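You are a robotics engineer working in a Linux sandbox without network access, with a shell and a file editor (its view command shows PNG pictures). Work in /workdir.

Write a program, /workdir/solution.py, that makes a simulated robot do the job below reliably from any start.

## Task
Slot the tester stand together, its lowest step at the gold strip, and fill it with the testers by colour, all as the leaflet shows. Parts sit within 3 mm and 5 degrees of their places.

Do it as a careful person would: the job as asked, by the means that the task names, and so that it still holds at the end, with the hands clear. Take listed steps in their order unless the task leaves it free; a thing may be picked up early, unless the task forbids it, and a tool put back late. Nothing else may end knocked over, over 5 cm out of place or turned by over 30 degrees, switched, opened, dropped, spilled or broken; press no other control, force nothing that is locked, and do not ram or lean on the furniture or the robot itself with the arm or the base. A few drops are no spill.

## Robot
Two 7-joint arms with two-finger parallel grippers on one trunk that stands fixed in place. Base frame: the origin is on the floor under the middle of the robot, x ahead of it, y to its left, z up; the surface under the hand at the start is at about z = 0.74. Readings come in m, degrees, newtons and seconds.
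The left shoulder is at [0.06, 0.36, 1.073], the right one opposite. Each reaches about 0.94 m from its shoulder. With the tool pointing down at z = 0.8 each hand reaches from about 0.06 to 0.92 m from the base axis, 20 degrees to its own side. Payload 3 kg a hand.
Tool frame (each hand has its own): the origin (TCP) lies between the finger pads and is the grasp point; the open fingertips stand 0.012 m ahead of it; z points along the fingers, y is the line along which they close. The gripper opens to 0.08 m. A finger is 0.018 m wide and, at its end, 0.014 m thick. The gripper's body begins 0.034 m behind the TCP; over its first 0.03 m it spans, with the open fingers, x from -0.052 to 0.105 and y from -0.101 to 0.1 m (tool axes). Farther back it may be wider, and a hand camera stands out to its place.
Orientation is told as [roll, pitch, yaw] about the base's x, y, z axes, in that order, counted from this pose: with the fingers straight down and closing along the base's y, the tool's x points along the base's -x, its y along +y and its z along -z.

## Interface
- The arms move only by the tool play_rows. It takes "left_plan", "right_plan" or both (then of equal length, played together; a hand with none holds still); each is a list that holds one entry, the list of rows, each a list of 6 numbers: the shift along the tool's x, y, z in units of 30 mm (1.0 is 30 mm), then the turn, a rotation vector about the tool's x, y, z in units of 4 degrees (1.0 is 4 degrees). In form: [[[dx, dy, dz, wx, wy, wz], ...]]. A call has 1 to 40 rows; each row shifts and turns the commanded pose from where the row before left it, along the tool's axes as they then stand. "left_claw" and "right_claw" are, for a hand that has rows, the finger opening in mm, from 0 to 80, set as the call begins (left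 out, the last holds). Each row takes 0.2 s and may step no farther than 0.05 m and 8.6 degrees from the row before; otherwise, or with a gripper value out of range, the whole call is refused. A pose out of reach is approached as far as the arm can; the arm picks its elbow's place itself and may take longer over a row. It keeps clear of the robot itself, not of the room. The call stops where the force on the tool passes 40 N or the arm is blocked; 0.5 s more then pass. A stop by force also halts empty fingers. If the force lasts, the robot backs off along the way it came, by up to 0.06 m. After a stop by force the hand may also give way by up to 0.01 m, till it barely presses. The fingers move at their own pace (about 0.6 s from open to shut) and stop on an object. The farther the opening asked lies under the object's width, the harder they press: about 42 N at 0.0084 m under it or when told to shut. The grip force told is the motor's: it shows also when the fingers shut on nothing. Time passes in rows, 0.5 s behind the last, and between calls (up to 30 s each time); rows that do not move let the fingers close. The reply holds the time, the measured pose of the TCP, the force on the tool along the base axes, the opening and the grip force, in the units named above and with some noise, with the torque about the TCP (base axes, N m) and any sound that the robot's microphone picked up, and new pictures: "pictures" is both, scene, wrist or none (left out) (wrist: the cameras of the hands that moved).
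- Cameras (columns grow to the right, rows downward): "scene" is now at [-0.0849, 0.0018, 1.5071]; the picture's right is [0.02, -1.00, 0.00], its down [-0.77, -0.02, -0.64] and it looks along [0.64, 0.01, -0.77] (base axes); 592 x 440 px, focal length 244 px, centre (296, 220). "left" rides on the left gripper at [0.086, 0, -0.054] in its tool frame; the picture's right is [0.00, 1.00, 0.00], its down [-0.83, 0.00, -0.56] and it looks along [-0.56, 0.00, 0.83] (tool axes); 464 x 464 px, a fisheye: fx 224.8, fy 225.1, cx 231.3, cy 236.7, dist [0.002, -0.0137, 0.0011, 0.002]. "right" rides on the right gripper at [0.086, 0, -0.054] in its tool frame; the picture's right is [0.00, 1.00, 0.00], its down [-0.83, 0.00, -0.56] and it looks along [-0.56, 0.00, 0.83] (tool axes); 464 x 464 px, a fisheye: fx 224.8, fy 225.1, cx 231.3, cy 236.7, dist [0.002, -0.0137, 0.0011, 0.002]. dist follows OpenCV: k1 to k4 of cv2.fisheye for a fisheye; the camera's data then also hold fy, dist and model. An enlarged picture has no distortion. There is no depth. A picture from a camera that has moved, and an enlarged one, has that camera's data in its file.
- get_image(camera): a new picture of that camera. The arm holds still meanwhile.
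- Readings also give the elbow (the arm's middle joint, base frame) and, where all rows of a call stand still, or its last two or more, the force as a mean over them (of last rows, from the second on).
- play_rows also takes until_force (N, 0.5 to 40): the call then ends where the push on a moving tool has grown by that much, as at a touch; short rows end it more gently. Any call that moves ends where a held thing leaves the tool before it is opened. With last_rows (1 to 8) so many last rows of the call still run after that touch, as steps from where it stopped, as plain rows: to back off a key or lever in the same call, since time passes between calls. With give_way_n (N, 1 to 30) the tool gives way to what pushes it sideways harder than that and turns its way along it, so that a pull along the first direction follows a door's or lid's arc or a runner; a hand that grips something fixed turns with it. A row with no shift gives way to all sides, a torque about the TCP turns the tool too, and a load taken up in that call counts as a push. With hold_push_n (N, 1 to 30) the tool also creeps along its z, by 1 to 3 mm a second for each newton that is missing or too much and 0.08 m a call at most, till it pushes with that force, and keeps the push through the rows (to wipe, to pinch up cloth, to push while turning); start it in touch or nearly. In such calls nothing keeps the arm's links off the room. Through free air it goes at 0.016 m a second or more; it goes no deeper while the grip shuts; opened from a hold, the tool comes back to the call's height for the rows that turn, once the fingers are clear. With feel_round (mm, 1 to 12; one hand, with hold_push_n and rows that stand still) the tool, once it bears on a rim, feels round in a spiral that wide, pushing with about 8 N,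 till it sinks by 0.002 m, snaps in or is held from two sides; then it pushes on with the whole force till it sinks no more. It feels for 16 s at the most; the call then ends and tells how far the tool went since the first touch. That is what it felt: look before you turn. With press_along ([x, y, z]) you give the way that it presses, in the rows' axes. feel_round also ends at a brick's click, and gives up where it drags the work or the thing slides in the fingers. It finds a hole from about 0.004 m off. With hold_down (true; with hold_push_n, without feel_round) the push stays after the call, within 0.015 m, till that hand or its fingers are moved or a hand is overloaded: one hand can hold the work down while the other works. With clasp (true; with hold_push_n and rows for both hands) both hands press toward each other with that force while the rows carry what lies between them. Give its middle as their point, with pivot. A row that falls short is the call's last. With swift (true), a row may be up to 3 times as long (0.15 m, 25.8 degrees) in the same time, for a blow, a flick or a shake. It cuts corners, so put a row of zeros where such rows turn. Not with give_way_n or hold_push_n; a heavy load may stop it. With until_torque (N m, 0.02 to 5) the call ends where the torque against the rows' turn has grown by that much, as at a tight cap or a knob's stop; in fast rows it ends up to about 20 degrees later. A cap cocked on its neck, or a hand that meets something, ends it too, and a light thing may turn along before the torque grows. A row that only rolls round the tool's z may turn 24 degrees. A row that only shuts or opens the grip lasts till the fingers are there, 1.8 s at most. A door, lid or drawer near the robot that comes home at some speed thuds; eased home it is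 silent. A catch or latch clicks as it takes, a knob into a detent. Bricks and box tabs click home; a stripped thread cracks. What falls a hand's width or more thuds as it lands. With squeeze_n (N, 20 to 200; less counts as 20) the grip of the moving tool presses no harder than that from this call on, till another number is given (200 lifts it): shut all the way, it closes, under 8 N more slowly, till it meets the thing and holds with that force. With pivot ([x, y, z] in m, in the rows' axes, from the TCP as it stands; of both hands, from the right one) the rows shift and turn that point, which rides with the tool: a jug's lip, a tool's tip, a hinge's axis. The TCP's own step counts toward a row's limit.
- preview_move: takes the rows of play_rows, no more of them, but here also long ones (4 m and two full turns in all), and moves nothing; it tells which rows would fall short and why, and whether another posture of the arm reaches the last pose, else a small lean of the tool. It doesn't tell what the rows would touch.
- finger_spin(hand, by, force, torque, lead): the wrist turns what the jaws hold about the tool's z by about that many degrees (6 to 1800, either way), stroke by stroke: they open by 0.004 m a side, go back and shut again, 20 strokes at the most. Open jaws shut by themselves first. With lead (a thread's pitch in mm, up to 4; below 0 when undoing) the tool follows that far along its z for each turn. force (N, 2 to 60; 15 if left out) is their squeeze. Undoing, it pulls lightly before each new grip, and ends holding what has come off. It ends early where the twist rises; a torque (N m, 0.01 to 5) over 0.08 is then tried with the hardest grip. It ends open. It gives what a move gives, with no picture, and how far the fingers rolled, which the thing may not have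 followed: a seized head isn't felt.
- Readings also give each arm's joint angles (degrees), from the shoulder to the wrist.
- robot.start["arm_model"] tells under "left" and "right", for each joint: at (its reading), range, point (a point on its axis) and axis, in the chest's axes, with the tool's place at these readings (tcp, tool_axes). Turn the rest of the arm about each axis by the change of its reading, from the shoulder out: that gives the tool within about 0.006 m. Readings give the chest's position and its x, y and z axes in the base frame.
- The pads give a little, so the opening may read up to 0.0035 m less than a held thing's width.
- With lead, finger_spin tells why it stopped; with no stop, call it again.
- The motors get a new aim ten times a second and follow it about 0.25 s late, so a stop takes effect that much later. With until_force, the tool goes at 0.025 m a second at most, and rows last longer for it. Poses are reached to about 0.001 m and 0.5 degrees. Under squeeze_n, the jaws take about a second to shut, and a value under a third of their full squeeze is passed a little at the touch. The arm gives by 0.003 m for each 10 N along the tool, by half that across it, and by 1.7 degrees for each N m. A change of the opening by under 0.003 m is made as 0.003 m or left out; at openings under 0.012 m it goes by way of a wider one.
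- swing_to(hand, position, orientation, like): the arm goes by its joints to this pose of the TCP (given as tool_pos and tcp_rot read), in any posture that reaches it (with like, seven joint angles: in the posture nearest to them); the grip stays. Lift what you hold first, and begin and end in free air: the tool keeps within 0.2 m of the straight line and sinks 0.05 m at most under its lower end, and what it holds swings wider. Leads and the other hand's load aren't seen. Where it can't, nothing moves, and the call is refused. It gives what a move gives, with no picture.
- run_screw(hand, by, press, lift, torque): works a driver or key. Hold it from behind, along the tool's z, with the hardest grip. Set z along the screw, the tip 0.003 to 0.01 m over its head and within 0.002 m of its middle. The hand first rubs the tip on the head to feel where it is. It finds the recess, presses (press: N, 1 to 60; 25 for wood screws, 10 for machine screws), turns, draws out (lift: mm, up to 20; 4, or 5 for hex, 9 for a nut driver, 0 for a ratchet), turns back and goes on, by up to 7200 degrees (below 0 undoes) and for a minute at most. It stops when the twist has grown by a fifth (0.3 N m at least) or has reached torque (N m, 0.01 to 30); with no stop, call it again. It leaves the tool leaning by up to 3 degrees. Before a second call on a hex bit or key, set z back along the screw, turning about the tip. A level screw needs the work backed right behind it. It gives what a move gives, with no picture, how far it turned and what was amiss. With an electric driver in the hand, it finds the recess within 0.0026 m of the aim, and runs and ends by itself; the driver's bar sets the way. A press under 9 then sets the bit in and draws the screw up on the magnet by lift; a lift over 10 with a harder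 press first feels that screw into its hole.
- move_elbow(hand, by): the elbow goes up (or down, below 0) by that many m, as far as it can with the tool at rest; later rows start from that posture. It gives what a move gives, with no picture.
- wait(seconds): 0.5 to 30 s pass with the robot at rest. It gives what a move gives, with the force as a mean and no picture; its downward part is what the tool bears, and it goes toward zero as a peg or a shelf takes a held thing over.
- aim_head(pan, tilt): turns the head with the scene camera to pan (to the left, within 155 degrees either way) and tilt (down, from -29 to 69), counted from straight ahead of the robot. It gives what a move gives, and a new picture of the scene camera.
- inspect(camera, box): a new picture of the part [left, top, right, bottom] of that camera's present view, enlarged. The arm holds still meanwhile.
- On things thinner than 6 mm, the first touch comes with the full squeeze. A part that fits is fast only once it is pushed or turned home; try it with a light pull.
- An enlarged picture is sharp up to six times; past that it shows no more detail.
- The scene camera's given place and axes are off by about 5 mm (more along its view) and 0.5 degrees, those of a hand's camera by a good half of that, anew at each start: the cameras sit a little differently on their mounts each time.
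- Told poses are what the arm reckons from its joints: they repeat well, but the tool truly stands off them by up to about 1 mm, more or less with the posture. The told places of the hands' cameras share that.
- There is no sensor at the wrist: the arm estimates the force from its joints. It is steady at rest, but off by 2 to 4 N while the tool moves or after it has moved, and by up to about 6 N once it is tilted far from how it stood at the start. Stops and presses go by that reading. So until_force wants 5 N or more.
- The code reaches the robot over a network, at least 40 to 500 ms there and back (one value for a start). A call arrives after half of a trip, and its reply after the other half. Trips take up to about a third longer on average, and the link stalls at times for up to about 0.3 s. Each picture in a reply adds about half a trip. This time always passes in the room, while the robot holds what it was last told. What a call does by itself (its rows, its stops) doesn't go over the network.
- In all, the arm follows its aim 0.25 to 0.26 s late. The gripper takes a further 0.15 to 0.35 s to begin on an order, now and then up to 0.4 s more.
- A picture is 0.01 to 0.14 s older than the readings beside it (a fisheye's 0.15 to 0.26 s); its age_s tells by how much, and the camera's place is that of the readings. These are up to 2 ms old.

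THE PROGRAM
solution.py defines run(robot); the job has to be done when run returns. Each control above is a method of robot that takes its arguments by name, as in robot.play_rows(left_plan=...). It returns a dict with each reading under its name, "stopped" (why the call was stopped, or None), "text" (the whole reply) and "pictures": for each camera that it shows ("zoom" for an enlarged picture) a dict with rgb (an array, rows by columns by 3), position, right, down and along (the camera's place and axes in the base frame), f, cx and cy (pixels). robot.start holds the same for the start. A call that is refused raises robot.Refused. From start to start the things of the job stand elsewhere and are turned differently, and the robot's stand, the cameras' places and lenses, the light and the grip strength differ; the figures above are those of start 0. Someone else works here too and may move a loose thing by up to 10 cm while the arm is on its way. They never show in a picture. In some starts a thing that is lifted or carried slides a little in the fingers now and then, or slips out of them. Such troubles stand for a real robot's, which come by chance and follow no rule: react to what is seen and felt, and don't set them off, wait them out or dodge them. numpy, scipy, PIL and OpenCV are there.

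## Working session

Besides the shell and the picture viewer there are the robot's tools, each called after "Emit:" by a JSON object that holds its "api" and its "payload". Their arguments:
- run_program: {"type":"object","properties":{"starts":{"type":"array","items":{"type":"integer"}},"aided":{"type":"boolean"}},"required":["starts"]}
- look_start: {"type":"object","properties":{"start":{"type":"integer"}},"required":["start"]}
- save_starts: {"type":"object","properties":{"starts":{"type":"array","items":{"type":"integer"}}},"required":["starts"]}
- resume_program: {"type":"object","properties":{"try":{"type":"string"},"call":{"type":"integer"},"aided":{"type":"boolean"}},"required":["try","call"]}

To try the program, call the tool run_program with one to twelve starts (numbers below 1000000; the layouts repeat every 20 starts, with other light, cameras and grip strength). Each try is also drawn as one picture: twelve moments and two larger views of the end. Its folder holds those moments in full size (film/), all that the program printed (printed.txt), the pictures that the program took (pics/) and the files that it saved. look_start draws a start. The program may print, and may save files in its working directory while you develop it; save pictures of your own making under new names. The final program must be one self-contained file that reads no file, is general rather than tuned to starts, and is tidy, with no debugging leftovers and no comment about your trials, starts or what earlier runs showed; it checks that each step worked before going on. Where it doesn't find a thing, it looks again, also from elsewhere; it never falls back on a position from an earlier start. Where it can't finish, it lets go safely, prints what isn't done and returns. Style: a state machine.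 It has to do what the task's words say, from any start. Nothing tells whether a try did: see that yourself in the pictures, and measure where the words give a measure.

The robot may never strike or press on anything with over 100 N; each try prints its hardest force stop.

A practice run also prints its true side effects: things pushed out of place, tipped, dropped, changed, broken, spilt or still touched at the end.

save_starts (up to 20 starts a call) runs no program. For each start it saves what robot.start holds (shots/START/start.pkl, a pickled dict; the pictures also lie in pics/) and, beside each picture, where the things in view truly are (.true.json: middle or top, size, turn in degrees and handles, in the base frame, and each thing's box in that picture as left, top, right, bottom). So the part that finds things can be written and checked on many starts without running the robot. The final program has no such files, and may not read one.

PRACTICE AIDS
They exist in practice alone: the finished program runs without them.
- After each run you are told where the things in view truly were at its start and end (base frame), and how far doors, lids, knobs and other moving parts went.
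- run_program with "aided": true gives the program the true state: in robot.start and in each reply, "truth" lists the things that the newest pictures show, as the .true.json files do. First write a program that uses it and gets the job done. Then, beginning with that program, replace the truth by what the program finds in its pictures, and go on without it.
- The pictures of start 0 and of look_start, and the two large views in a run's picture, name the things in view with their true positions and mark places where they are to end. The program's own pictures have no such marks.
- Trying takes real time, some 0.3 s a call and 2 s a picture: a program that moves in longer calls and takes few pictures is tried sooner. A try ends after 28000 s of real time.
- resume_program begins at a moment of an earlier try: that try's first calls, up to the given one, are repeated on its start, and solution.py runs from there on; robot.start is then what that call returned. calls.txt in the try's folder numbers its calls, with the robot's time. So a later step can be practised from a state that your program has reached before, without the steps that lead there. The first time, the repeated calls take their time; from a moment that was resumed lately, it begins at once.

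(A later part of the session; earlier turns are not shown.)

```bash
cd /workdir && cat src/70_job.py
```

```text
# ---------------------------------------------------------------------------------------------------
# The job
# ---------------------------------------------------------------------------------------------------

MOST_STEPS = 120    # for the whole job
DRAG_PUSH = 16      # N on the plinth while it is drawn over the table
SEARCH_SPOTS = ((400, -480), (400, 480), (640, -520), (640, 520), (400, -170), (400, 170), (720, -170), (720, 170))
SEARCH_HEIGHT = 270
HOME_WITHIN = 4.0   # how far over its seat a thing may be let go
# For a thing that has caught: its shift in each next try, along it and across it.
RETRY_SHIFTS = ((0, 0), (0, 0), (0, 1), (0, -1), (1.2, 0), (-1.2, 0), (0, 2), (0, -2), (2.2, 0), (-2.2, 0))


class Job:
    """A state machine: each state is a method that returns the next one."""

    def __init__(self, robot):
        self.link = Link(robot)
        self.left, self.right = self.arms = [Arm(self.link, side) for side in ("left", "right")]
        self.world = World()
        self.planner = Planner(self.world, self.arms)
        self.head_eye = View(robot.start["pictures"]["scene"]).eye
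        self.scene_correction = np.eye(4)
        self.plan = None
        self.workplace = None  # where the plinth is to be drawn
        self.surveyed = False
        self.doubted = []      # the testers that were looked at again after the stand was filled
        self.steps = 0

    def run(self):
        state = self.survey
        while state:
            try:
                state = state()
            except (Stopped, self.link.robot.Refused):
                state = self.recover

    # -- States -------------------------------------------------------------------------------------

    def survey(self):
        """Find the things from the head, and set all three cameras right against the plinth."""
        world = self.world
        whole, *scene = self.scene_views()
        world.table = table_outline(whole)
        for thing in (world.plinth, world.rack, world.leaflet):
            world.find(thing, scene)
        if world.plinth.local is None and not self.look_for([world.plinth]):
            return self.finish
        for arm in self.arms:
            self.calibrate(arm)
        self.scene_correction, _ = fit_camera([scene], world.plinth.pose, (5, 5, 7, 0.5, 0.5, 0.5), 0.3,
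                                              world.solids([world.plinth]))
        for thing in world.things[1:]:
            world.find(thing, scene, upright=True)
        self.look_for(world.missing(), from_head=False)
        self.workplace = self.planner.workplace()
        self.surveyed = True
        return self.choose

    def choose(self):
        """Plan the next step."""
        world, planner = self.world, self.planner
        world.note_losses()
        self.plan, waiting = None, world.waiting()
        self.steps += 1
        if self.steps > MOST_STEPS or any(thing.failures >= MOST_FAILURES for thing in waiting):
            return self.finish
        if not waiting:
            return self.review
        thing, sign, free = waiting[0], world.sign, self.free_arms()
        for held in world.held():
            if held is thing or held is not sign:
                return self.choose_for_held(held, held is thing and self.workplace is None)
        if world.sought():
            return self.search
        if self.workplace is not None:
            way = planner.plinth_way(self.workplace, planner.plan_drag(self.workplace, free)[1])
            return self.take if self.clear(way, 12, world.loose_testers(), free) else self.draw_plinth
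        if thing in (world.brace, sign) and sign.parent not in self.arms:  # in the rack, it bars the way to the brace
            self.plan = planner.plan(sign, free, [])
            return self.take if self.plan else self.failed(thing)
        self.plan = planner.plan_seating(thing, free)
        return self.take if self.plan else self.choose_for_barred(thing, free)

    def choose_for_barred(self, thing, free):
        """Plan what has to happen first, where none of the free arms can bring a thing to its seat."""
        world, planner = self.world, self.planner
        others = [tester for tester in world.loose_testers() if tester is not thing]
        self.plan = planner.plan_seating(thing, self.arms, others)
        if self.plan and self.plan.arm not in free:
            return self.hand_over
        if self.plan:
            return self.take if self.clear(planner.hand_space(self.plan), 30, others, free) else self.failed(thing)
        thing.failures += 1
        room = max(planner.seating_room(thing, arm, [world.plinth.pose])[0] for arm in free)
        if not thing.is_round or room < LEAST_ROOM:
            self.workplace = planner.workplace()
            return self.choose
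        if self.set_aside(thing, free):
            return self.take
        reach = planner.plan(thing, free, [], ignoring=others)
        return self.take if reach and self.clear(planner.hand_space(reach), 30, others, free) else self.choose

    def choose_for_held(self, thing, seating):
        """Plan where a thing that is in the fingers goes."""
        planner = self.planner
        fit_to_seat = seating and (thing.is_round or not thing.grip.lying)
        self.plan = planner.plan_held(thing, planner.seat_goals(thing), True) if fit_to_seat else None
        if self.plan:
            return self.put
        thing.failures += seating
        if thing is self.world.sign or thing is self.world.brace and thing.grip.lying:
            in_other_hand = self.world.children(self.other(thing.parent))
            if not in_other_hand:
                return self.hand_over
            thing = in_other_hand[0]
        self.plan = planner.plan_held(thing, planner.spare_goals(thing), False)
        return self.lay_down if self.plan else self.finish

    def clear(self, space, gap, testers, arms):
        """Plan to set aside the nearest of the testers within gap of the points in space; tells whether one can be."""
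        gaps = {tester: clearance(space, moved(tester.shape.solids, tester.pose)) for tester in testers}
        return any(gaps[tester] < gap and self.set_aside(tester, arms, space) for tester in sorted(gaps, key=gaps.get))

    def set_aside(self, thing, arms, keep_clear=()):
        """Plan to put a tester out of the way, or where an arm can take it; tells whether it can be done."""
        self.plan = self.planner.plan(thing, arms, self.planner.spare_goals(thing, keep_clear))
        return self.plan is not None

    def failed(self, thing):
        thing.failures += 1
        if self.plan and self.plan.thing is thing:
            thing.bad_plans += (self.plan,)
        return self.choose

    def search(self):
        """Look for a thing that is not where it was."""
        thing = self.world.sought()
        for arm in self.arms:
            arm.glide(raised(arm.aim, max(0, TABLE_Z + SEARCH_HEIGHT - arm.aim[2, 3])))
        if not (self.look_for_dropped(thing) or self.look_for([thing])):
            thing.failures += MOST_FAILURES // 3
        return self.choose

    def relocate(self):
        """The plinth or the rack doesn't show where it was: look for both from the head."""
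        world, views = self.world, self.scene_views()[1:]
        for base in (world.plinth, world.rack):
            world.find_loaded(base, views, world.measure(base, views))
        return self.failed(self.plan.thing)

    def draw_plinth(self):
        """Draw the plinth over the table by one of its slots, to where all its seats are in reach."""
        world, plinth = self.world, self.world.plinth
        arm, hook = self.planner.plan_drag(self.workplace, self.free_arms())
        plinth.failures += 1
        if not arm or plinth.failures > MOST_FAILURES:
            self.workplace = None
            return self.choose
        hover = raised(plinth.pose @ hook, 110)
        self.park(self.other(arm))
        self.travel(arm, hover)
        view = arm.look(hover, opening=80)
        shown = world.track_around(self.workplace[:3, 3], view, plinth)
        if shown and distance(raised(plinth.pose @ hook, 110), hover) < 10:
            arm.glide(raised(plinth.pose @ hook, 12), step=25, rest=1)
            arm.glide(raised(plinth.pose @ hook, -3), until_force=8)
            arm.drag((self.workplace - plinth.pose)[:2, 3], DRAG_PUSH)
            plinth.set(shift(*(arm.pose - plinth.pose @ hook)[:2, 3]) @ plinth.pose)
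            world.track(plinth, arm.look(raised(arm.aim, 100)))
        self.workplace = self.planner.workplace()
        return self.choose

    def take(self):
        """Look at the thing from close above, grip it and lift it."""
        world, plan = self.world, self.plan
        arm, thing = plan.arm, plan.thing
        self.park(self.other(arm))
        hover = self.hover_over(plan)
        self.travel(arm, hover)
        view = arm.look(hover, opening=plan.grip.opening)
        if not world.track_around(hover[:3, 3], view, thing.parent or thing):
            if thing.parent is world.rack:
                return self.relocate
            thing.forget()
            return self.failed(thing)
        if distance(self.hover_over(plan), hover) > 15 or not self.planner.is_clear(plan) or not self.grasp(plan):
            return self.failed(thing)
        arm.glide(raised(arm.aim, 25), step=10)
        return self.choose if plan.goal is None else self.put if plan.seating else self.lay_down

    def hand_over(self):
        """Pass the held board to the other hand."""
        board = self.world.held()[0]
        giver, taker, opening = board.parent, self.other(board.parent), board.grip.opening + 10
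        yaw = 30 if board.grip.lying else 90
        meeting = shift(470, 0, 960) @ turn(z=yaw if giver is self.right else -yaw) @ inverse(board.local)
        self.park(taker)
        self.travel(giver, meeting)
        if not self.world.measure_hold(board, self.with_side_view(giver.look(meeting), giver, board)):
            return self.failed(board)
        plan = Plan(board, taker, board.grips[0], 180)
        hover = self.hover_over(plan)
        self.travel(taker, hover @ shift(z=-60))
        view = taker.look(hover, opening=plan.grip.opening)
        hand = moved(fingers(giver.gap) + PALM, giver.pose)
        board.set(fit_pose(board.shape, [view], board.pose, (2, 2, 1.5, 0.3, 0.5, 0.5), hand).pose, giver)
        leaver = taker
        if self.grasp(plan):
            giver.set_fingers(opening)
            leaver = giver
        leaver.glide(leaver.aim @ shift(z=-100))
        self.park(leaver)
        return self.choose if leaver is giver else self.failed(board)

    def put(self):
        """Carry the thing over its seat, line it up by the camera, slide it down and let go."""
        world, plan = self.world, self.plan
        arm, thing = plan.arm, plan.thing
        self.park(self.other(arm))
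        goal = expected = world.plinth.pose @ plan.goal
        self.travel(arm, raised(goal, thing.depth + 40) @ inverse(thing.local))
        for stage in range(2):
            low = raised(goal, thing.depth + 14) @ inverse(thing.local)
            if stage:
                arm.glide(raised(low, arm.aim[2, 3] - low[2, 3]), raised(low, 20), step=30)
                arm.glide(low, until_force=9)
            view = arm.look()
            if not world.track(world.plinth, view):
                return self.relocate
            if thing is world.brace and world.note_perched(world.cheeks, view):
                return self.failed(thing)
            if not world.measure_hold(thing, self.with_side_view(view, arm, thing)):
                return self.failed(thing)
            goal = world.measure_seat(thing, plan.goal, view)
            if distance(goal, expected) > 12:
                return self.failed(thing)
        height = self.slide_in(plan, goal)
        if height > HOME_WITHIN:
            thing.catches += 1
            if height < thing.depth:  # set straight again, it comes out without lifting what it is caught in
                arm.glide(raised(goal, height) @ inverse(thing.local), until_force=9)
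            arm.glide(raised(arm.aim, thing.depth + 20), step=10)
            return self.failed(thing)
        arm.set_fingers(plan.grip.release)
        thing.parent, thing.local = world.plinth, plan.goal
        return self.check

    def check(self):
        """Back away and see whether the thing stands in its seat."""
        world, plan = self.world, self.plan
        arm, thing = plan.arm, plan.thing
        for _ in range(2):
            view = arm.look(raised(arm.aim, 55), step=20)
            world.track(world.plinth, view)
            fit = world.measure_seated(thing, self.with_side_view(view, arm, thing), thing.pose)
            if fit.quality > 0.45 and thing.is_seated_at(fit.pose):
                return self.choose
        if fit.quality > 0.45:
            thing.set(fit.pose)
        else:
            thing.forget()
        return self.failed(thing)

    def review(self):
        """Look the filled stand over with all cameras, and go closer to a tester that doesn't show in its seat."""
        world = self.world
        seated = [thing for thing in world.testers if thing.parent is world.plinth]
        for arm in self.arms:
            self.park(arm)
        views = [self.stand_view(arm, seated) for arm in (None, *self.arms)]
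        for thing in seated:
            fit = world.measure_seated(thing, views, thing.pose)
            if thing not in self.doubted and not (fit.quality > 0.5 and thing.is_seated_at(fit.pose)):
                self.doubted.append(thing)
                self.plan = plan = self.planner.plan_seating(thing, self.arms, seated)
                if plan:
                    self.travel(plan.arm, raised(world.plinth.pose @ plan.goal @ plan.grip.tool, 45))
                    return self.check
        return self.finish

    def lay_down(self):
        """Set the held thing down on the table."""
        plan = self.plan
        arm, thing = plan.arm, plan.thing
        self.park(self.other(arm))
        self.travel(arm, raised(plan.goal, thing.depth + 40) @ inverse(thing.local))
        self.world.measure_hold(thing, [arm.look()])
        if arm.is_empty:
            return self.failed(thing)
        arm.glide(*[raised(plan.goal, thing.depth + height) @ inverse(thing.local) for height in (40, 6)], step=30)
        arm.glide(raised(plan.goal, -4) @ inverse(thing.local), until_force=9)
        # The sign tips over if it has room to lean.
        arm.set_fingers(plan.grip.width + 3 if thing is self.world.sign else plan.grip.release)
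        thing.set(plan.goal)
        arm.glide(raised(arm.aim, 55), step=20)
        return self.choose

    def recover(self):
        """After a stop or a refusal: see what the hands still hold, and start the step anew."""
        self.steps += 5
        self.link.call("wait", seconds=1)  # till the fingers have come to rest
        for arm in self.arms:
            arm.aim = arm.pose
        if self.steps > MOST_STEPS + 20:
            return self.report
        if not self.surveyed:
            return self.survey if self.steps < MOST_STEPS else self.finish
        return self.failed(self.plan.thing) if self.plan else self.choose

    def finish(self):
        """Set down what the hands still hold, and take them away."""
        self.world.note_losses()
        for thing in self.world.held():
            self.plan = self.planner.plan_held(thing, self.planner.spare_goals(thing), False)
            if self.plan:
                return self.lay_down
        for arm in self.arms:
            self.park(arm)
        return self.report

    def report(self):
        undone = [thing.name for thing in self.world.unseated()]
        print("Not done: " + ", ".join(undone) if undone else "The stand is built and filled.")

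    # -- Moves --------------------------------------------------------------------------------------

    def other(self, arm):
        return self.right if arm is self.left else self.left

    def free_arms(self):
        return [arm for arm in self.arms if not self.world.children(arm)]

    def arm_near(self, spot):
        return min(self.free_arms(), key=lambda arm: np.linalg.norm(arm.chain.shoulder[:2] - spot))

    def travel(self, arm, goal):
        """Rise, and swing over to a pose at or above the goal."""
        if distance(arm.aim, goal) > 3 or angle_between(arm.aim, goal) > 2:
            for _ in range(3):  # the arm picks its own posture as it rises, and the swings depend on that
                start, swings = self.planner.route(arm, goal)
                if distance(start, arm.aim) < 2:
                    break
                arm.glide(start)
            for poses, joints in swings:
                arm.swing(poses, joints)

    def park(self, arm):
        """Take a hand to its own side, from where its camera overlooks the table."""
        side = 1 if arm is self.left else -1
        yaw = 42 if self.world.children(arm) else 72  # a held board hides what lies straight ahead
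        pose = tool_pose((360, side * 600, 1130), -side * yaw, 28)
        if distance(arm.aim, pose) > 10:
            self.travel(arm, pose)

    def hover_over(self, plan):
        """The pose over the grip at which the fingertips are well above the thing and any tester."""
        thing = plan.thing
        post = 40 * (thing.shape is CHEEK and not thing.is_lying)  # the fingers go down beside it
        top = max(apply(thing.pose, thing.shape.skin)[:, 2].max() - post, TABLE_Z + 90)
        return raised(plan.pick, top + 30 - plan.pick[2, 3])

    def grasp(self, plan):
        """Go down from the hover and shut the fingers; tells whether they hold the thing."""
        arm, grip, hover = plan.arm, plan.grip, self.hover_over(plan)
        up = np.array([0, 0, 1]) if plan.thing.is_lying else plan.thing.pose[:3, 2]
        arm.glide(hover, shift(*up * min(36, distance(hover, plan.pick))) @ plan.pick, step=25)
        arm.glide(plan.pick, until_force=10)
        if distance(arm.pose, plan.pick) < 4:
            if arm.set_fingers(0) and abs(arm.gap + 0.8 - grip.width) < 2.5:
                plan.thing.hold(arm, grip, plan.thing.pose @ turn(z=plan.turn))
                return True
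            arm.set_fingers(grip.opening)
        arm.glide(hover)
        return False

    def slide_in(self, plan, goal):
        """Lower the held thing to its goal; tells how far short of that it stays."""
        arm, thing = plan.arm, plan.thing
        aside = shift(*RETRY_SHIFTS[thing.catches % len(RETRY_SHIFTS)])
        way = [*(thing.entry or [shift(z=thing.depth + 6)]), shift(z=-2.5)]
        way = [goal @ aside @ pose @ inverse(thing.local) for pose in way]
        arm.glide(way[0], rest=1)
        arm.glide(*way[1:], until_force=14 if thing in self.world.shelves else 9)
        height = self.height_left(arm, thing, goal)
        if HOME_WITHIN < height < thing.depth + 3 and thing.is_round:
            arm.feel_for_pocket()
        elif HOME_WITHIN < height < thing.bite:
            arm.glide(raised(goal, -4) @ inverse(thing.local), until_force=22)
        else:
            return height
        return self.height_left(arm, thing, goal)

    def height_left(self, arm, thing, goal):
        """How far a held thing stands over its goal; a flat part is measured anew, since it may turn in the fingers."""
        if arm.is_empty:
            return np.inf
        if not thing.is_round and not self.world.measure_hold(thing, self.with_side_view(arm.look(), arm, thing)):
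            return np.inf
        return thing.height_over(thing.pose, goal)

    # -- Looks --------------------------------------------------------------------------------------

    def head_view(self):
        return View(self.link.call("aim_head", pan=0, tilt=50)["pictures"]["scene"], self.scene_correction)

    def scene_views(self):
        """The head's whole view, and the table's left and right half enlarged, with the arms out of the way."""
        for arm in self.arms:
            self.park(arm)
        whole = self.head_view()
        halves = [np.array([(200, y, TABLE_Z) for y in ys] + [(950, y, 900) for y in ys])
                  for ys in ((-20, 580), (-580, 20))]
        return [whole] + [self.link.close_up("scene", whole, half) for half in halves]

    def stand_view(self, arm, things, hand=()):
        """The stand and the things, enlarged from afar by an arm's camera or (None) by the head's."""
        whole = arm.look() if arm else self.head_view()
        points = np.concatenate([apply(thing.pose, 1.1 * thing.shape.skin) for thing in (*things, self.world.plinth)])
        return self.world.align(self.link.close_up(arm.side if arm else "scene", whole, points, [*hand, *whole.hand]))

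    def with_side_view(self, view, arm, thing):
        """An upright board is edge-on to the hand that works it: add a view from the head or the other hand."""
        if thing not in self.world.racked:
            return [view]
        other, pose = self.other(arm), thing.pose
        eyes = {None: self.head_eye, other: other.pose[:3, 3]}
        looker = max(eyes, key=lambda looker: abs(unit(eyes[looker] - pose[:3, 3]) @ pose[:3, 1]))
        return [view, self.stand_view(looker, [thing], arm.solids)]

    def look_at(self, arm, point, yaw, height):
        self.park(self.other(arm))
        self.travel(arm, self.planner.viewpoint(arm, point, yaw, height))
        return arm.look()

    def look_for(self, things, from_head=True):
        """Look from the head and then from place after place, till the things are found; tells whether they are."""
        for spot in [None] * from_head + list(SEARCH_SPOTS):
            if all(thing.local is not None for thing in things):
                break
            views = [self.look_at(self.arm_near(spot), spot, 0, SEARCH_HEIGHT)] if spot else self.scene_views()[1:]
            for thing in self.world.missing():
                self.world.find(thing, views, upright=thing.lost_at is None and not thing.failures)
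        return all(thing.local is not None for thing in things)

    def look_for_dropped(self, thing):
        """Look from two sides and from the head at where a thing may have landed; tells whether it is found."""
        for pose in self.world.landings(thing):
            arm = self.arm_near(pose[:2, 3])
            views = [self.look_at(arm, pose[:2, 3] + (0, side * 110), -side * 60, SEARCH_HEIGHT) for side in (1, -1)]
            self.park(arm)
            if self.world.find_dropped(thing, [*views, self.stand_view(None, [self.world.rack])], pose):
                return True
        return False

    def calibrate(self, arm):
        """Set a hand's camera right by looking at the plinth from three sides."""
        plinth = self.world.plinth
        for height in (200, 230, 180):
            shots = [[self.look_at(arm, plinth.pose[:3, 3], yaw, height)] for yaw in (-40, 40, 120)]
            correction, fit = fit_camera(shots, plinth.pose, (4, 4, 4, 0.4, 0.4, 0.4), 8, self.world.solids([plinth]))
            if fit.quality > 0.85:
                arm.camera_correction = correction
                plinth.set(fit.pose)
                return
            self.world.find(plinth, shots[-1])


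def run(robot):
    Job(robot).run()
```

```bash
cd /workdir && cat src/50_world.py
```

```text
# ---------------------------------------------------------------------------------------------------
# The things of the job, and where they are
# ---------------------------------------------------------------------------------------------------

# The leaflet's steps from the top one down, each from left to right as seen from the gold strip.
LEAFLET_ROWS = (
    ("spray", SPRAY, BOTTLE_POCKETS, ("pink", "purple", "teal", "black")),
    ("dropper", DROPPER, BOTTLE_POCKETS, ("brown", "red", "orange", "blue")),
    ("pot", POT, POT_POCKETS, ("white", "yellow", "green")),
)
TESTER_MATERIALS = {"black": "black sign", "brown": "brown walnut"}
POCKET_FLOOR = 4
SEATED_WITHIN = 5.5  # the most that any point of a seated thing may seem to stand too high
UPRIGHT_WITHIN = 7   # and the most that it may seem to lean
MOST_FAILURES = 12   # for one thing


@dataclass
class Grip:
    tool: np.ndarray  # the tool's pose in the thing's frame
    width: float      # the gap between the fingers when they hold it
    opening: float    # the gap while they go round it
    cost: float = 0.0
    lying: bool = False  # whether it is for a thing on its side

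    @property
    def release(self):
        return self.width + (6 if self.lying else 8)

    def squared(self, local):
        """A thing's pose in the fingers, set midway between the pads and square to them."""
        return nudge(change_of(local @ self.tool) * (1, 0, 1, 0, 1, 0)) @ inverse(self.tool)


@dataclass(eq=False)
class Thing:
    name: str
    shape: Shape
    looks: Looks = None
    grips: list = ()
    turns: tuple = (0,)       # turns about its upright axis that leave it the same
    seat: np.ndarray = None   # its place on the plinth
    depth: float = 0.0        # how far it slides down into that place
    bite: float = 0.0         # the last stretch of that, over which it can no longer catch
    supports: tuple = ()      # the things that take it there
    entry: tuple = ()         # poses, counted from the seat, by which it goes in
    parent: object = None     # the plinth, the rack or the arm that bears it; None on the table
    local: np.ndarray = None  # its pose on the parent; None while it is not found
    fallen: Looks = None      # how a tester shows on its side
    grip: Grip = None         # how the fingers hold it
    grasped: np.ndarray = None  # its pose in the fingers when they shut, or after it last slid in them
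    lost_at: np.ndarray = None  # its last pose before it went missing
    failures: int = 0         # steps with it that went wrong
    bad_plans: tuple = ()     # the plans of those steps
    catches: int = 0          # times that it caught on its way in

    @property
    def pose(self):
        return self.local if self.parent is None else self.parent.pose @ self.local

    @property
    def is_round(self):
        return isinstance(self.shape, Turned)

    @property
    def is_lying(self):
        """Whether it is on its side; a cheek that leans on something has to be taken in the same way."""
        return tilt_of(self.pose) > (10 if self.shape is CHEEK else 45)

    @property
    def upright_grips(self):
        return [grip for grip in self.grips if not grip.lying]

    def picks(self, grip):
        """The tool's poses for a grip, one for each of the thing's turns."""
        return [self.pose @ turn(z=yaw) @ grip.tool for yaw in self.turns]

    def set(self, pose, parent=None):
        self.parent, self.local = parent, pose if parent is None else inverse(parent.pose) @ pose

    def hold(self, arm, grip, pose):
        self.parent, self.grip = arm, grip
        self.local = self.grasped = grip.squared(inverse(arm.pose) @ pose)

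    def forget(self):
        self.lost_at = self.pose
        self.parent = self.local = None

    def height_over(self, pose, goal):
        """How far the thing at pose stands over the goal, at its worst point."""
        points = np.zeros((1, 3)) if self.is_round else self.shape.skin
        return float((apply(pose, points) - apply(goal, points))[:, 2].max())

    def is_seated_at(self, pose):
        """Whether a thing that was put in its seat stands right at the measured pose."""
        return self.height_over(pose, self.pose) < SEATED_WITHIN and tilt_of(pose) < UPRIGHT_WITHIN


def corner_first(along, height, tilt):
    """A cheek tipped over the front corner of its tenon."""
    return shift(along - 80, 0, height - 14) @ turn(y=-tilt) @ shift(80, 0, 14)


def cheek_grips():
    """By its faces from above; on its side, aslant by the edges of its post."""
    grips = [Grip(tool_pose((along, 0, height), yaw, lean), 9, 26, cost) for along, height, yaw, lean, cost in (
        (31, 64, 0, 20, 0), (24, 70, 0, 11, 0.5), (24, 76, 0, 20, 1.2), (24, 76, 0, 30, 1.4), (24, 76, 180, -24, 1.6))]
    for height, side, way, lean in product((107, 126), (1, -1), (1, -1), (25, 45)):
        tool = shift(87, 0, height) @ turn(x=-side * 90) @ tool_pose((0, 0, 11.6), way * side * 90, way * lean)
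        grips.append(Grip(tool, 30, 44, lean / 200, lying=True))
    return grips


def brace_grips():
    """By its faces from above; on its side, by its edges."""
    grips = [Grip(tool_pose((-50, 0, 30), 0, lean), 6, 24, abs(lean) / 50) for lean in (0, 12, -10)]
    by_edges = [shift(-70, side * 10.2, 20) @ turn(x=-side * 90) @ DOWN for side in (1, -1)]
    return grips + [Grip(tool, 40, 54, lying=True) for tool in by_edges]


def make_parts(plinth):
    """The stand's parts, in the order in which they go on."""
    # The corner dips into the slot and slides up to its end; then the rest of the tenon is sure to fit.
    entry = (corner_first(4, 20, 4), corner_first(4, 8, 4), corner_first(-1.2, 8, 4), corner_first(-1.2, 7, 0))
    cheeks = tuple(Thing(f"{side} cheek", CHEEK, grips=cheek_grips(), seat=shift(x, 5) @ turn(z=90),
                         depth=14, bite=10, supports=(plinth,), entry=entry)
                   for side, x in (("left", -CHEEK_X), ("right", CHEEK_X)))
    brace = Thing("cross brace", BRACE, grips=brace_grips(), turns=(0, 180), seat=shift(0, 10, 12),
                  depth=40, bite=16, supports=cheeks)
    sign = Thing("header sign", SIGN, grips=[Grip(tool_pose((-55, 0, 89), 0, 20), 6, 24)], turns=(0, 180),
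                 seat=shift(0, 92, 99), depth=36, bite=10, supports=cheeks)
    shelves = []
    for name, (middle, height) in zip(("pot shelf", "middle shelf", "top shelf"), STEPS):
        shape, webs = (POT_SHELF, (-32, 32)) if name == "pot shelf" else (BOTTLE_SHELF, (0, -50, 50))
        grips = [Grip(tool_pose((x, 0, 17.2), 90), 26.5, 35, abs(x) / 100) for x in webs]
        shelves.append(Thing(name, shape, shelf_looks(shape), grips, turns=(0, 180), seat=shift(0, middle + 5, height),
                             depth=12, bite=8, supports=cheeks))
    return [*cheeks, brace, *shelves, sign]


def tester_grips(shape):
    """By the cap from above; on its side, aslant by the cap to stand it up, or by the body to lay it elsewhere."""
    (height, width), slants = ((31, 39.5), (36, 48)) if shape is POT else ((71, 18.5), (45, 55))
    grips = [Grip(tool_pose((x, 0, height), 0, lean), width, width + 13, cost)
             for x, lean, cost in ((0, 20, 0), (0, 28, 0.2), (0, 10, 0.25), (0, 0, 0.5), (-5, 45, 1.6), (0, -35, 1.6))]
    cap, body = (-3, 0, height + 3 * (shape is POT)), 2 * shape.radius - 0.5
    grips += [Grip(tool_pose(cap, 0, lean), width, width + 13, lying=True) for lean in slants]
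    from_side = [tool_pose((-3, 0, 0.35 * shape.height + 5), 0, 90) @ turn(z=roll) for roll in (0, 180)]
    grips += [Grip(tool, body, body + 13, lying=True) for tool in from_side]
    if shape is POT:
        grips += [Grip(tool_pose((0, 0, 20.5), 0, 90) @ turn(z=roll), 40.5, 54, 0.3, lying=True) for roll in (90, -90)]
    return grips


def make_testers(shelves):
    """The testers, in the order in which they go in."""
    testers = []
    for (kind, shape, pockets, colours), shelf in zip(LEAFLET_ROWS, shelves[::-1]):
        for x, colour in zip(pockets, colours):
            materials = TESTER_MATERIALS.get(colour, colour)
            testers.append(Thing(f"{colour} {kind}", shape, tester_looks(shape, materials), tester_grips(shape),
                                 turns=tuple(range(0, 360, 15)), seat=shelf.seat @ shift(x, 0, POCKET_FLOOR),
                                 depth=12 - POCKET_FLOOR, supports=(shelf,), fallen=lying_looks(shape, materials)))
    return testers


class World:
    """What is known of the table, kept up to date from the pictures."""

    def __init__(self):
        self.plinth = Thing("plinth", PLINTH, PLINTH_LOOKS)
        self.rack = Thing("rack", RACK, RACK_LOOKS)
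        self.leaflet = Thing("leaflet", LEAFLET, LEAFLET_LOOKS)
        self.parts = make_parts(self.plinth)
        self.cheeks, self.brace, self.shelves, self.sign = self.parts[:2], self.parts[2], self.parts[3:6], self.parts[6]
        self.racked = [*self.cheeks, self.brace, self.sign]
        self.testers = make_testers(self.shelves)
        self.things = [self.plinth, self.rack, self.leaflet] + self.parts + self.testers
        self.table = None  # the outline of the table's top

    def children(self, parent):
        return [thing for thing in self.things if thing.parent is parent and thing.local is not None]

    def missing(self):
        return [thing for thing in self.things if thing.local is None]

    def unseated(self):
        return [thing for thing in self.parts + self.testers if thing.parent is not self.plinth]

    def waiting(self):
        """What is still to be seated, in order; a tester that was given up doesn't hold up the others."""
        return [thing for thing in self.unseated() if not (thing.is_round and thing.failures >= MOST_FAILURES)]

    def sought(self):
        """The thing that has to be found before the work goes on, or None: the next one, or one that was dropped."""
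        waiting = self.waiting()
        return next((thing for thing in waiting if thing.local is None and (thing is waiting[0] or thing.grip)), None)

    def held(self):
        return [thing for thing in self.things if isinstance(thing.parent, Arm)]

    def note_losses(self):
        for thing in self.held():
            if thing.parent.is_empty:
                thing.forget()

    def frame_of(self, root):
        """The root with the flat parts that it bears."""
        return [root] + [child for child in self.children(root) if not child.is_round]

    def loose_testers(self):
        return [thing for thing in self.children(None) if thing.is_round]

    def solids(self, without=()):
        return [solid for thing in self.things if thing.local is not None and thing not in without
                for solid in moved(thing.shape.solids, thing.pose)]

    def on_table(self, points, margin):
        return all(cv2.pointPolygonTest(self.table, (float(x), float(y)), True) > margin for x, y, *_ in points)

    def area_round(self, pose, reach):
        return overlap(self.table, rectangle(-reach, reach, -reach, reach) + pose[:2, 3])

    def fit_group(self, members, root, views, prior, jumps=2):
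        """Measure the pose of root by the edges of members, which are root itself or things that it bears."""
        shape = Shape()
        for member in members:
            shape.add(member.shape, inverse(root.pose) @ member.pose)
        level = inverse(root.pose) @ shift(*root.pose[:3, 3]) @ turn(z=yaw_of(root.pose))
        return fit_pose(shape, views, root.pose, prior, self.solids(members), level, jumps)

    def measure(self, thing, views, within=5.0):
        """Measure a thing that stands on the table, with all that it bears."""
        if thing.is_round:
            return fit_pose(thing.shape, views, thing.pose, (within, within, 0, 0, 0, 0), self.solids([thing]))
        prior = (within, within, 0, 0, 0, 1 + within / 5)
        return self.fit_group(self.frame_of(thing), thing, views, prior, jumps=2 + (within > 10))

    def align(self, view):
        """Set a far camera right against the stand, for one picture."""
        fit = self.fit_group(self.frame_of(self.plinth), self.plinth, [view], (3, 3, 3, 0.1, 0.1, 0.2))
        if fit.quality > 0.5:
            view.pose = self.plinth.pose @ inverse(fit.pose) @ view.pose
        return view

    def measure_seat(self, thing, seat, view):
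        """Where a thing's seat is, judged by the parts that take it."""
        members = thing.supports if thing.is_round else self.frame_of(self.plinth)
        fit = self.fit_group(members, self.plinth, [view], (1.2, 1.2, 1.2, 0, 0, 0.3), jumps=1)
        return (fit.pose if fit.quality > 0.4 else self.plinth.pose) @ seat

    def measure_hold(self, thing, views):
        """Measure how a thing sits in the fingers; tells whether the pictures show it there."""
        arm, blockers, best = thing.parent, self.solids([thing]), None
        if arm.is_empty:
            return False
        start, pivot = arm.pose @ thing.grasped, inverse(thing.grasped)
        for drop, slide, twist in ((0, 1.2, 0.5), (6, 5, 2), (18, 5, 2), (6, 10, 14)):
            prior = (slide, 1, slide, 0.5, twist, 0.5)
            fit = fit_pose(thing.shape, views, raised(start, -drop), prior, blockers, pivot)
            if best is None or fit.beats(best):
                best = fit
            if best.quality > 0.85:
                break
        thing.set(best.pose, arm)
        square = thing.grip.squared(thing.local)
        if best.quality > 0.5 and (distance(best.pose, start) > 3 or angle_between(best.pose, start) > 1.5):
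            thing.grasped = square
        if len(views) > 1:  # how it lies across the fingers is for the hand's own camera to tell
            across = (0, 0.8, 0, 0.2, 0, 0.2)
            fit = fit_pose(thing.shape, views[:1], arm.pose @ square, across, blockers, inverse(square), jumps=1)
            thing.set(fit.pose, arm)
        return best.quality > 0.3

    def measure_seated(self, thing, views, seat):
        """Measure a thing that should be in its seat, but may be perched on it or lean out of it."""
        blockers, half = self.solids([thing]), thing.depth / 2
        fit = fit_pose(thing.shape, views, seat, (1.5, 1.5, 3, 1, 1, 1), blockers)
        others = []
        if fit.quality < 0.85:
            others += [fit_pose(thing.shape, views, raised(seat, half), (3, 3, half, 2, 3, 1), blockers, jumps=3)]
        if fit.quality < 0.6 and thing.is_round:
            leaning = [raised(seat, half) @ turn(*lean) for lean in circle(20, 8)]
            others += [fit_pose(thing.shape, views, start, (2, 2, 2, 5, 5, 0), blockers, jumps=3) for start in leaning]
        other = max(others, key=lambda other: other.quality, default=fit)
        return other if other.beats(fit) else fit

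    def note_perched(self, things, view):
        """Count seated things as loose again where they show lifted out of their seats; tells whether any does."""
        for thing in things:
            fit = self.measure_seated(thing, [view], thing.pose)
            if fit.quality > 0.55 and not thing.is_seated_at(fit.pose):
                thing.set(fit.pose)
        return any(thing.parent is not self.plinth for thing in things)

    def find(self, thing, views, near=None, upright=False):
        """Look for a thing on the table, or on its part near a pose; tells whether it was found."""
        if thing in self.racked:
            return thing.local is not None
        area = self.table if near is None else self.area_round(near, 150)
        blockers = self.solids([thing] + self.children(thing))
        found = thing.looks.find(views, blockers, area)
        if thing.fallen and not upright and (not found or found[0][0] < 0.6):
            found += [(0.85 * merit, pose) for merit, pose in thing.fallen.find(views, blockers, area)]
        if thing in self.shelves:
            found = [(merit, pose) for merit, pose in found if shelf_kind(views, pose) is thing.shape]
        merit, pose = max(found, key=lambda item: item[0], default=(0, None))
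        if merit < 0.3:
            return False
        thing.set(pose)
        if thing is self.rack:
            for part, (_, slot) in zip(self.racked, RACK_SLOTS):
                if part.local is None:
                    part.parent, part.local = thing, slot
        return True

    def landings(self, thing):
        """Where to look for a thing that left the fingers, before the bare table is searched."""
        if thing.grip is None:
            return []
        if thing.is_round:
            seat = self.plinth.pose @ thing.seat
            return [seat] if distance(thing.lost_at, seat) < 150 else []
        return [thing.lost_at] + [self.rack.pose, self.plinth.pose] * (thing in self.racked)

    def find_dropped(self, thing, views, near):
        """Look for a thing at its seat, and for a flat part also near a pose; tells whether it was found."""
        blockers, area = self.solids([thing]), self.area_round(near, 250)
        fits, strays = [self.measure_seated(thing, views, self.plinth.pose @ thing.seat)], []
        if thing in self.racked:  # back in its slot, toppled beside it, or standing or lying flat elsewhere
            slot = self.rack.pose @ RACK_SLOTS[self.racked.index(thing)][1]
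            starts = [slot @ shift(along, 0, abs(along) / 2) @ turn(y=-along / 4) for along in (0, -15, 15)]
            fits += [fit_pose(thing.shape, views, start, (8, 2, 4, 3, 3, 1), blockers, jumps=3) for start in starts]
            starts = [pose for looks in board_looks(thing.shape, "sign black" if thing is self.sign else "wood")
                      for _, pose in looks.find(views, blockers, area)[:1]]
            strays = [fit_pose(thing.shape, views, start, (8, 2, 4, 3, 3, 1), blockers, jumps=3) for start in starts]
            strays += fit_toppled(thing.shape, views, slot, blockers)
        if thing in self.shelves:  # on the table, or askew on another shelf or on the stand
            starts = [pose for level in (0, 10, 25, 45, 70, 95, 115)
                      for _, pose in shelf_looks(thing.shape, level).find(views, blockers, area)[:2]]
            askew = [fit_pose(thing.shape, views, start, (8, 8, 6, 10, 4, 3), blockers, jumps=3) for start in starts]
            strays = [fit for fit in askew if fit.quality > 0.55]
        fits += [fit for fit in strays if not thing.shape.overlaps(fit.pose, blockers)]
        fit = max(fits, key=lambda fit: fit.quality * min(fit.count, 300))
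        if fit.quality > 0.45:
            on_rack = clearance(apply(fit.pose, thing.shape.skin), moved(RACK.solids, self.rack.pose)) < 3
            thing.set(fit.pose, self.rack if on_rack else None)
        return fit.quality > 0.45

    def track(self, thing, view, least_shown=0.0):
        """Follow a thing that stands on the table in a new picture; tells whether the picture shows it."""
        fit = self.measure(thing, [view])
        if fit.count < 25 or fit.shown < least_shown:
            return False
        if thing.is_lying and thing.is_round:
            return self.find(thing, [view], near=thing.pose)
        if distance(fit.pose, thing.pose) > 3 and not thing.is_round:  # one edge may have been taken for another
            unmoved = self.measure(thing, [view], within=1)
            fit = fit if fit.beats(unmoved) else unmoved
        if fit.quality < 0.6 and not thing.is_round:
            wide = self.measure(thing, [view], within=16)
            fit = wide if wide.beats(fit) else fit
        by_colour = thing.is_round and thing.pose[2, 3] < TABLE_Z + 20  # testers on the table differ by that alone
        if fit.quality > 0.5 and (not by_colour or thing.looks.score([view], fit.pose, self.solids([thing])) > 0.3):
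            thing.set(fit.pose)
            return True
        if thing in (self.plinth, self.rack):
            return self.find_loaded(thing, [view], fit)
        if thing in self.racked:
            return fit.quality > 0.4
        return self.find(thing, [view], near=thing.pose, upright=fit.quality > 0.5)

    def find_loaded(self, thing, views, here):
        """Look for the plinth or the rack, with what it bears, all round its last place; here is its fit there."""
        former, fits = thing.pose, []
        by_colour = thing.looks.find(views, self.solids([thing] + self.children(thing)), self.table)
        around = [shift(*offset) @ former for offset in np.r_[circle(40, 6), circle(80, 12)]]
        for start in around + [pose for _, pose in by_colour]:
            thing.set(start)
            fits.append(self.measure(thing, views, within=20))
        fit = max(fits, key=lambda fit: fit.quality ** 3 * fit.count)
        fit = fit if fit.quality > 0.55 and fit.beats(here) else here
        thing.set(fit.pose if fit.quality > 0.4 else former)
        return fit.quality > 0.4

    def track_around(self, point, view, target):
        """Follow the target and what stands near the point; tells whether the picture shows the target."""
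        shown = self.track(target, view)
        for thing in self.children(None):
            if thing not in (target, self.leaflet) and np.linalg.norm(thing.pose[:2, 3] - point[:2]) < 200:
                self.track(thing, view, least_shown=0.7 if thing.is_round else 0.3)
        return shown
```

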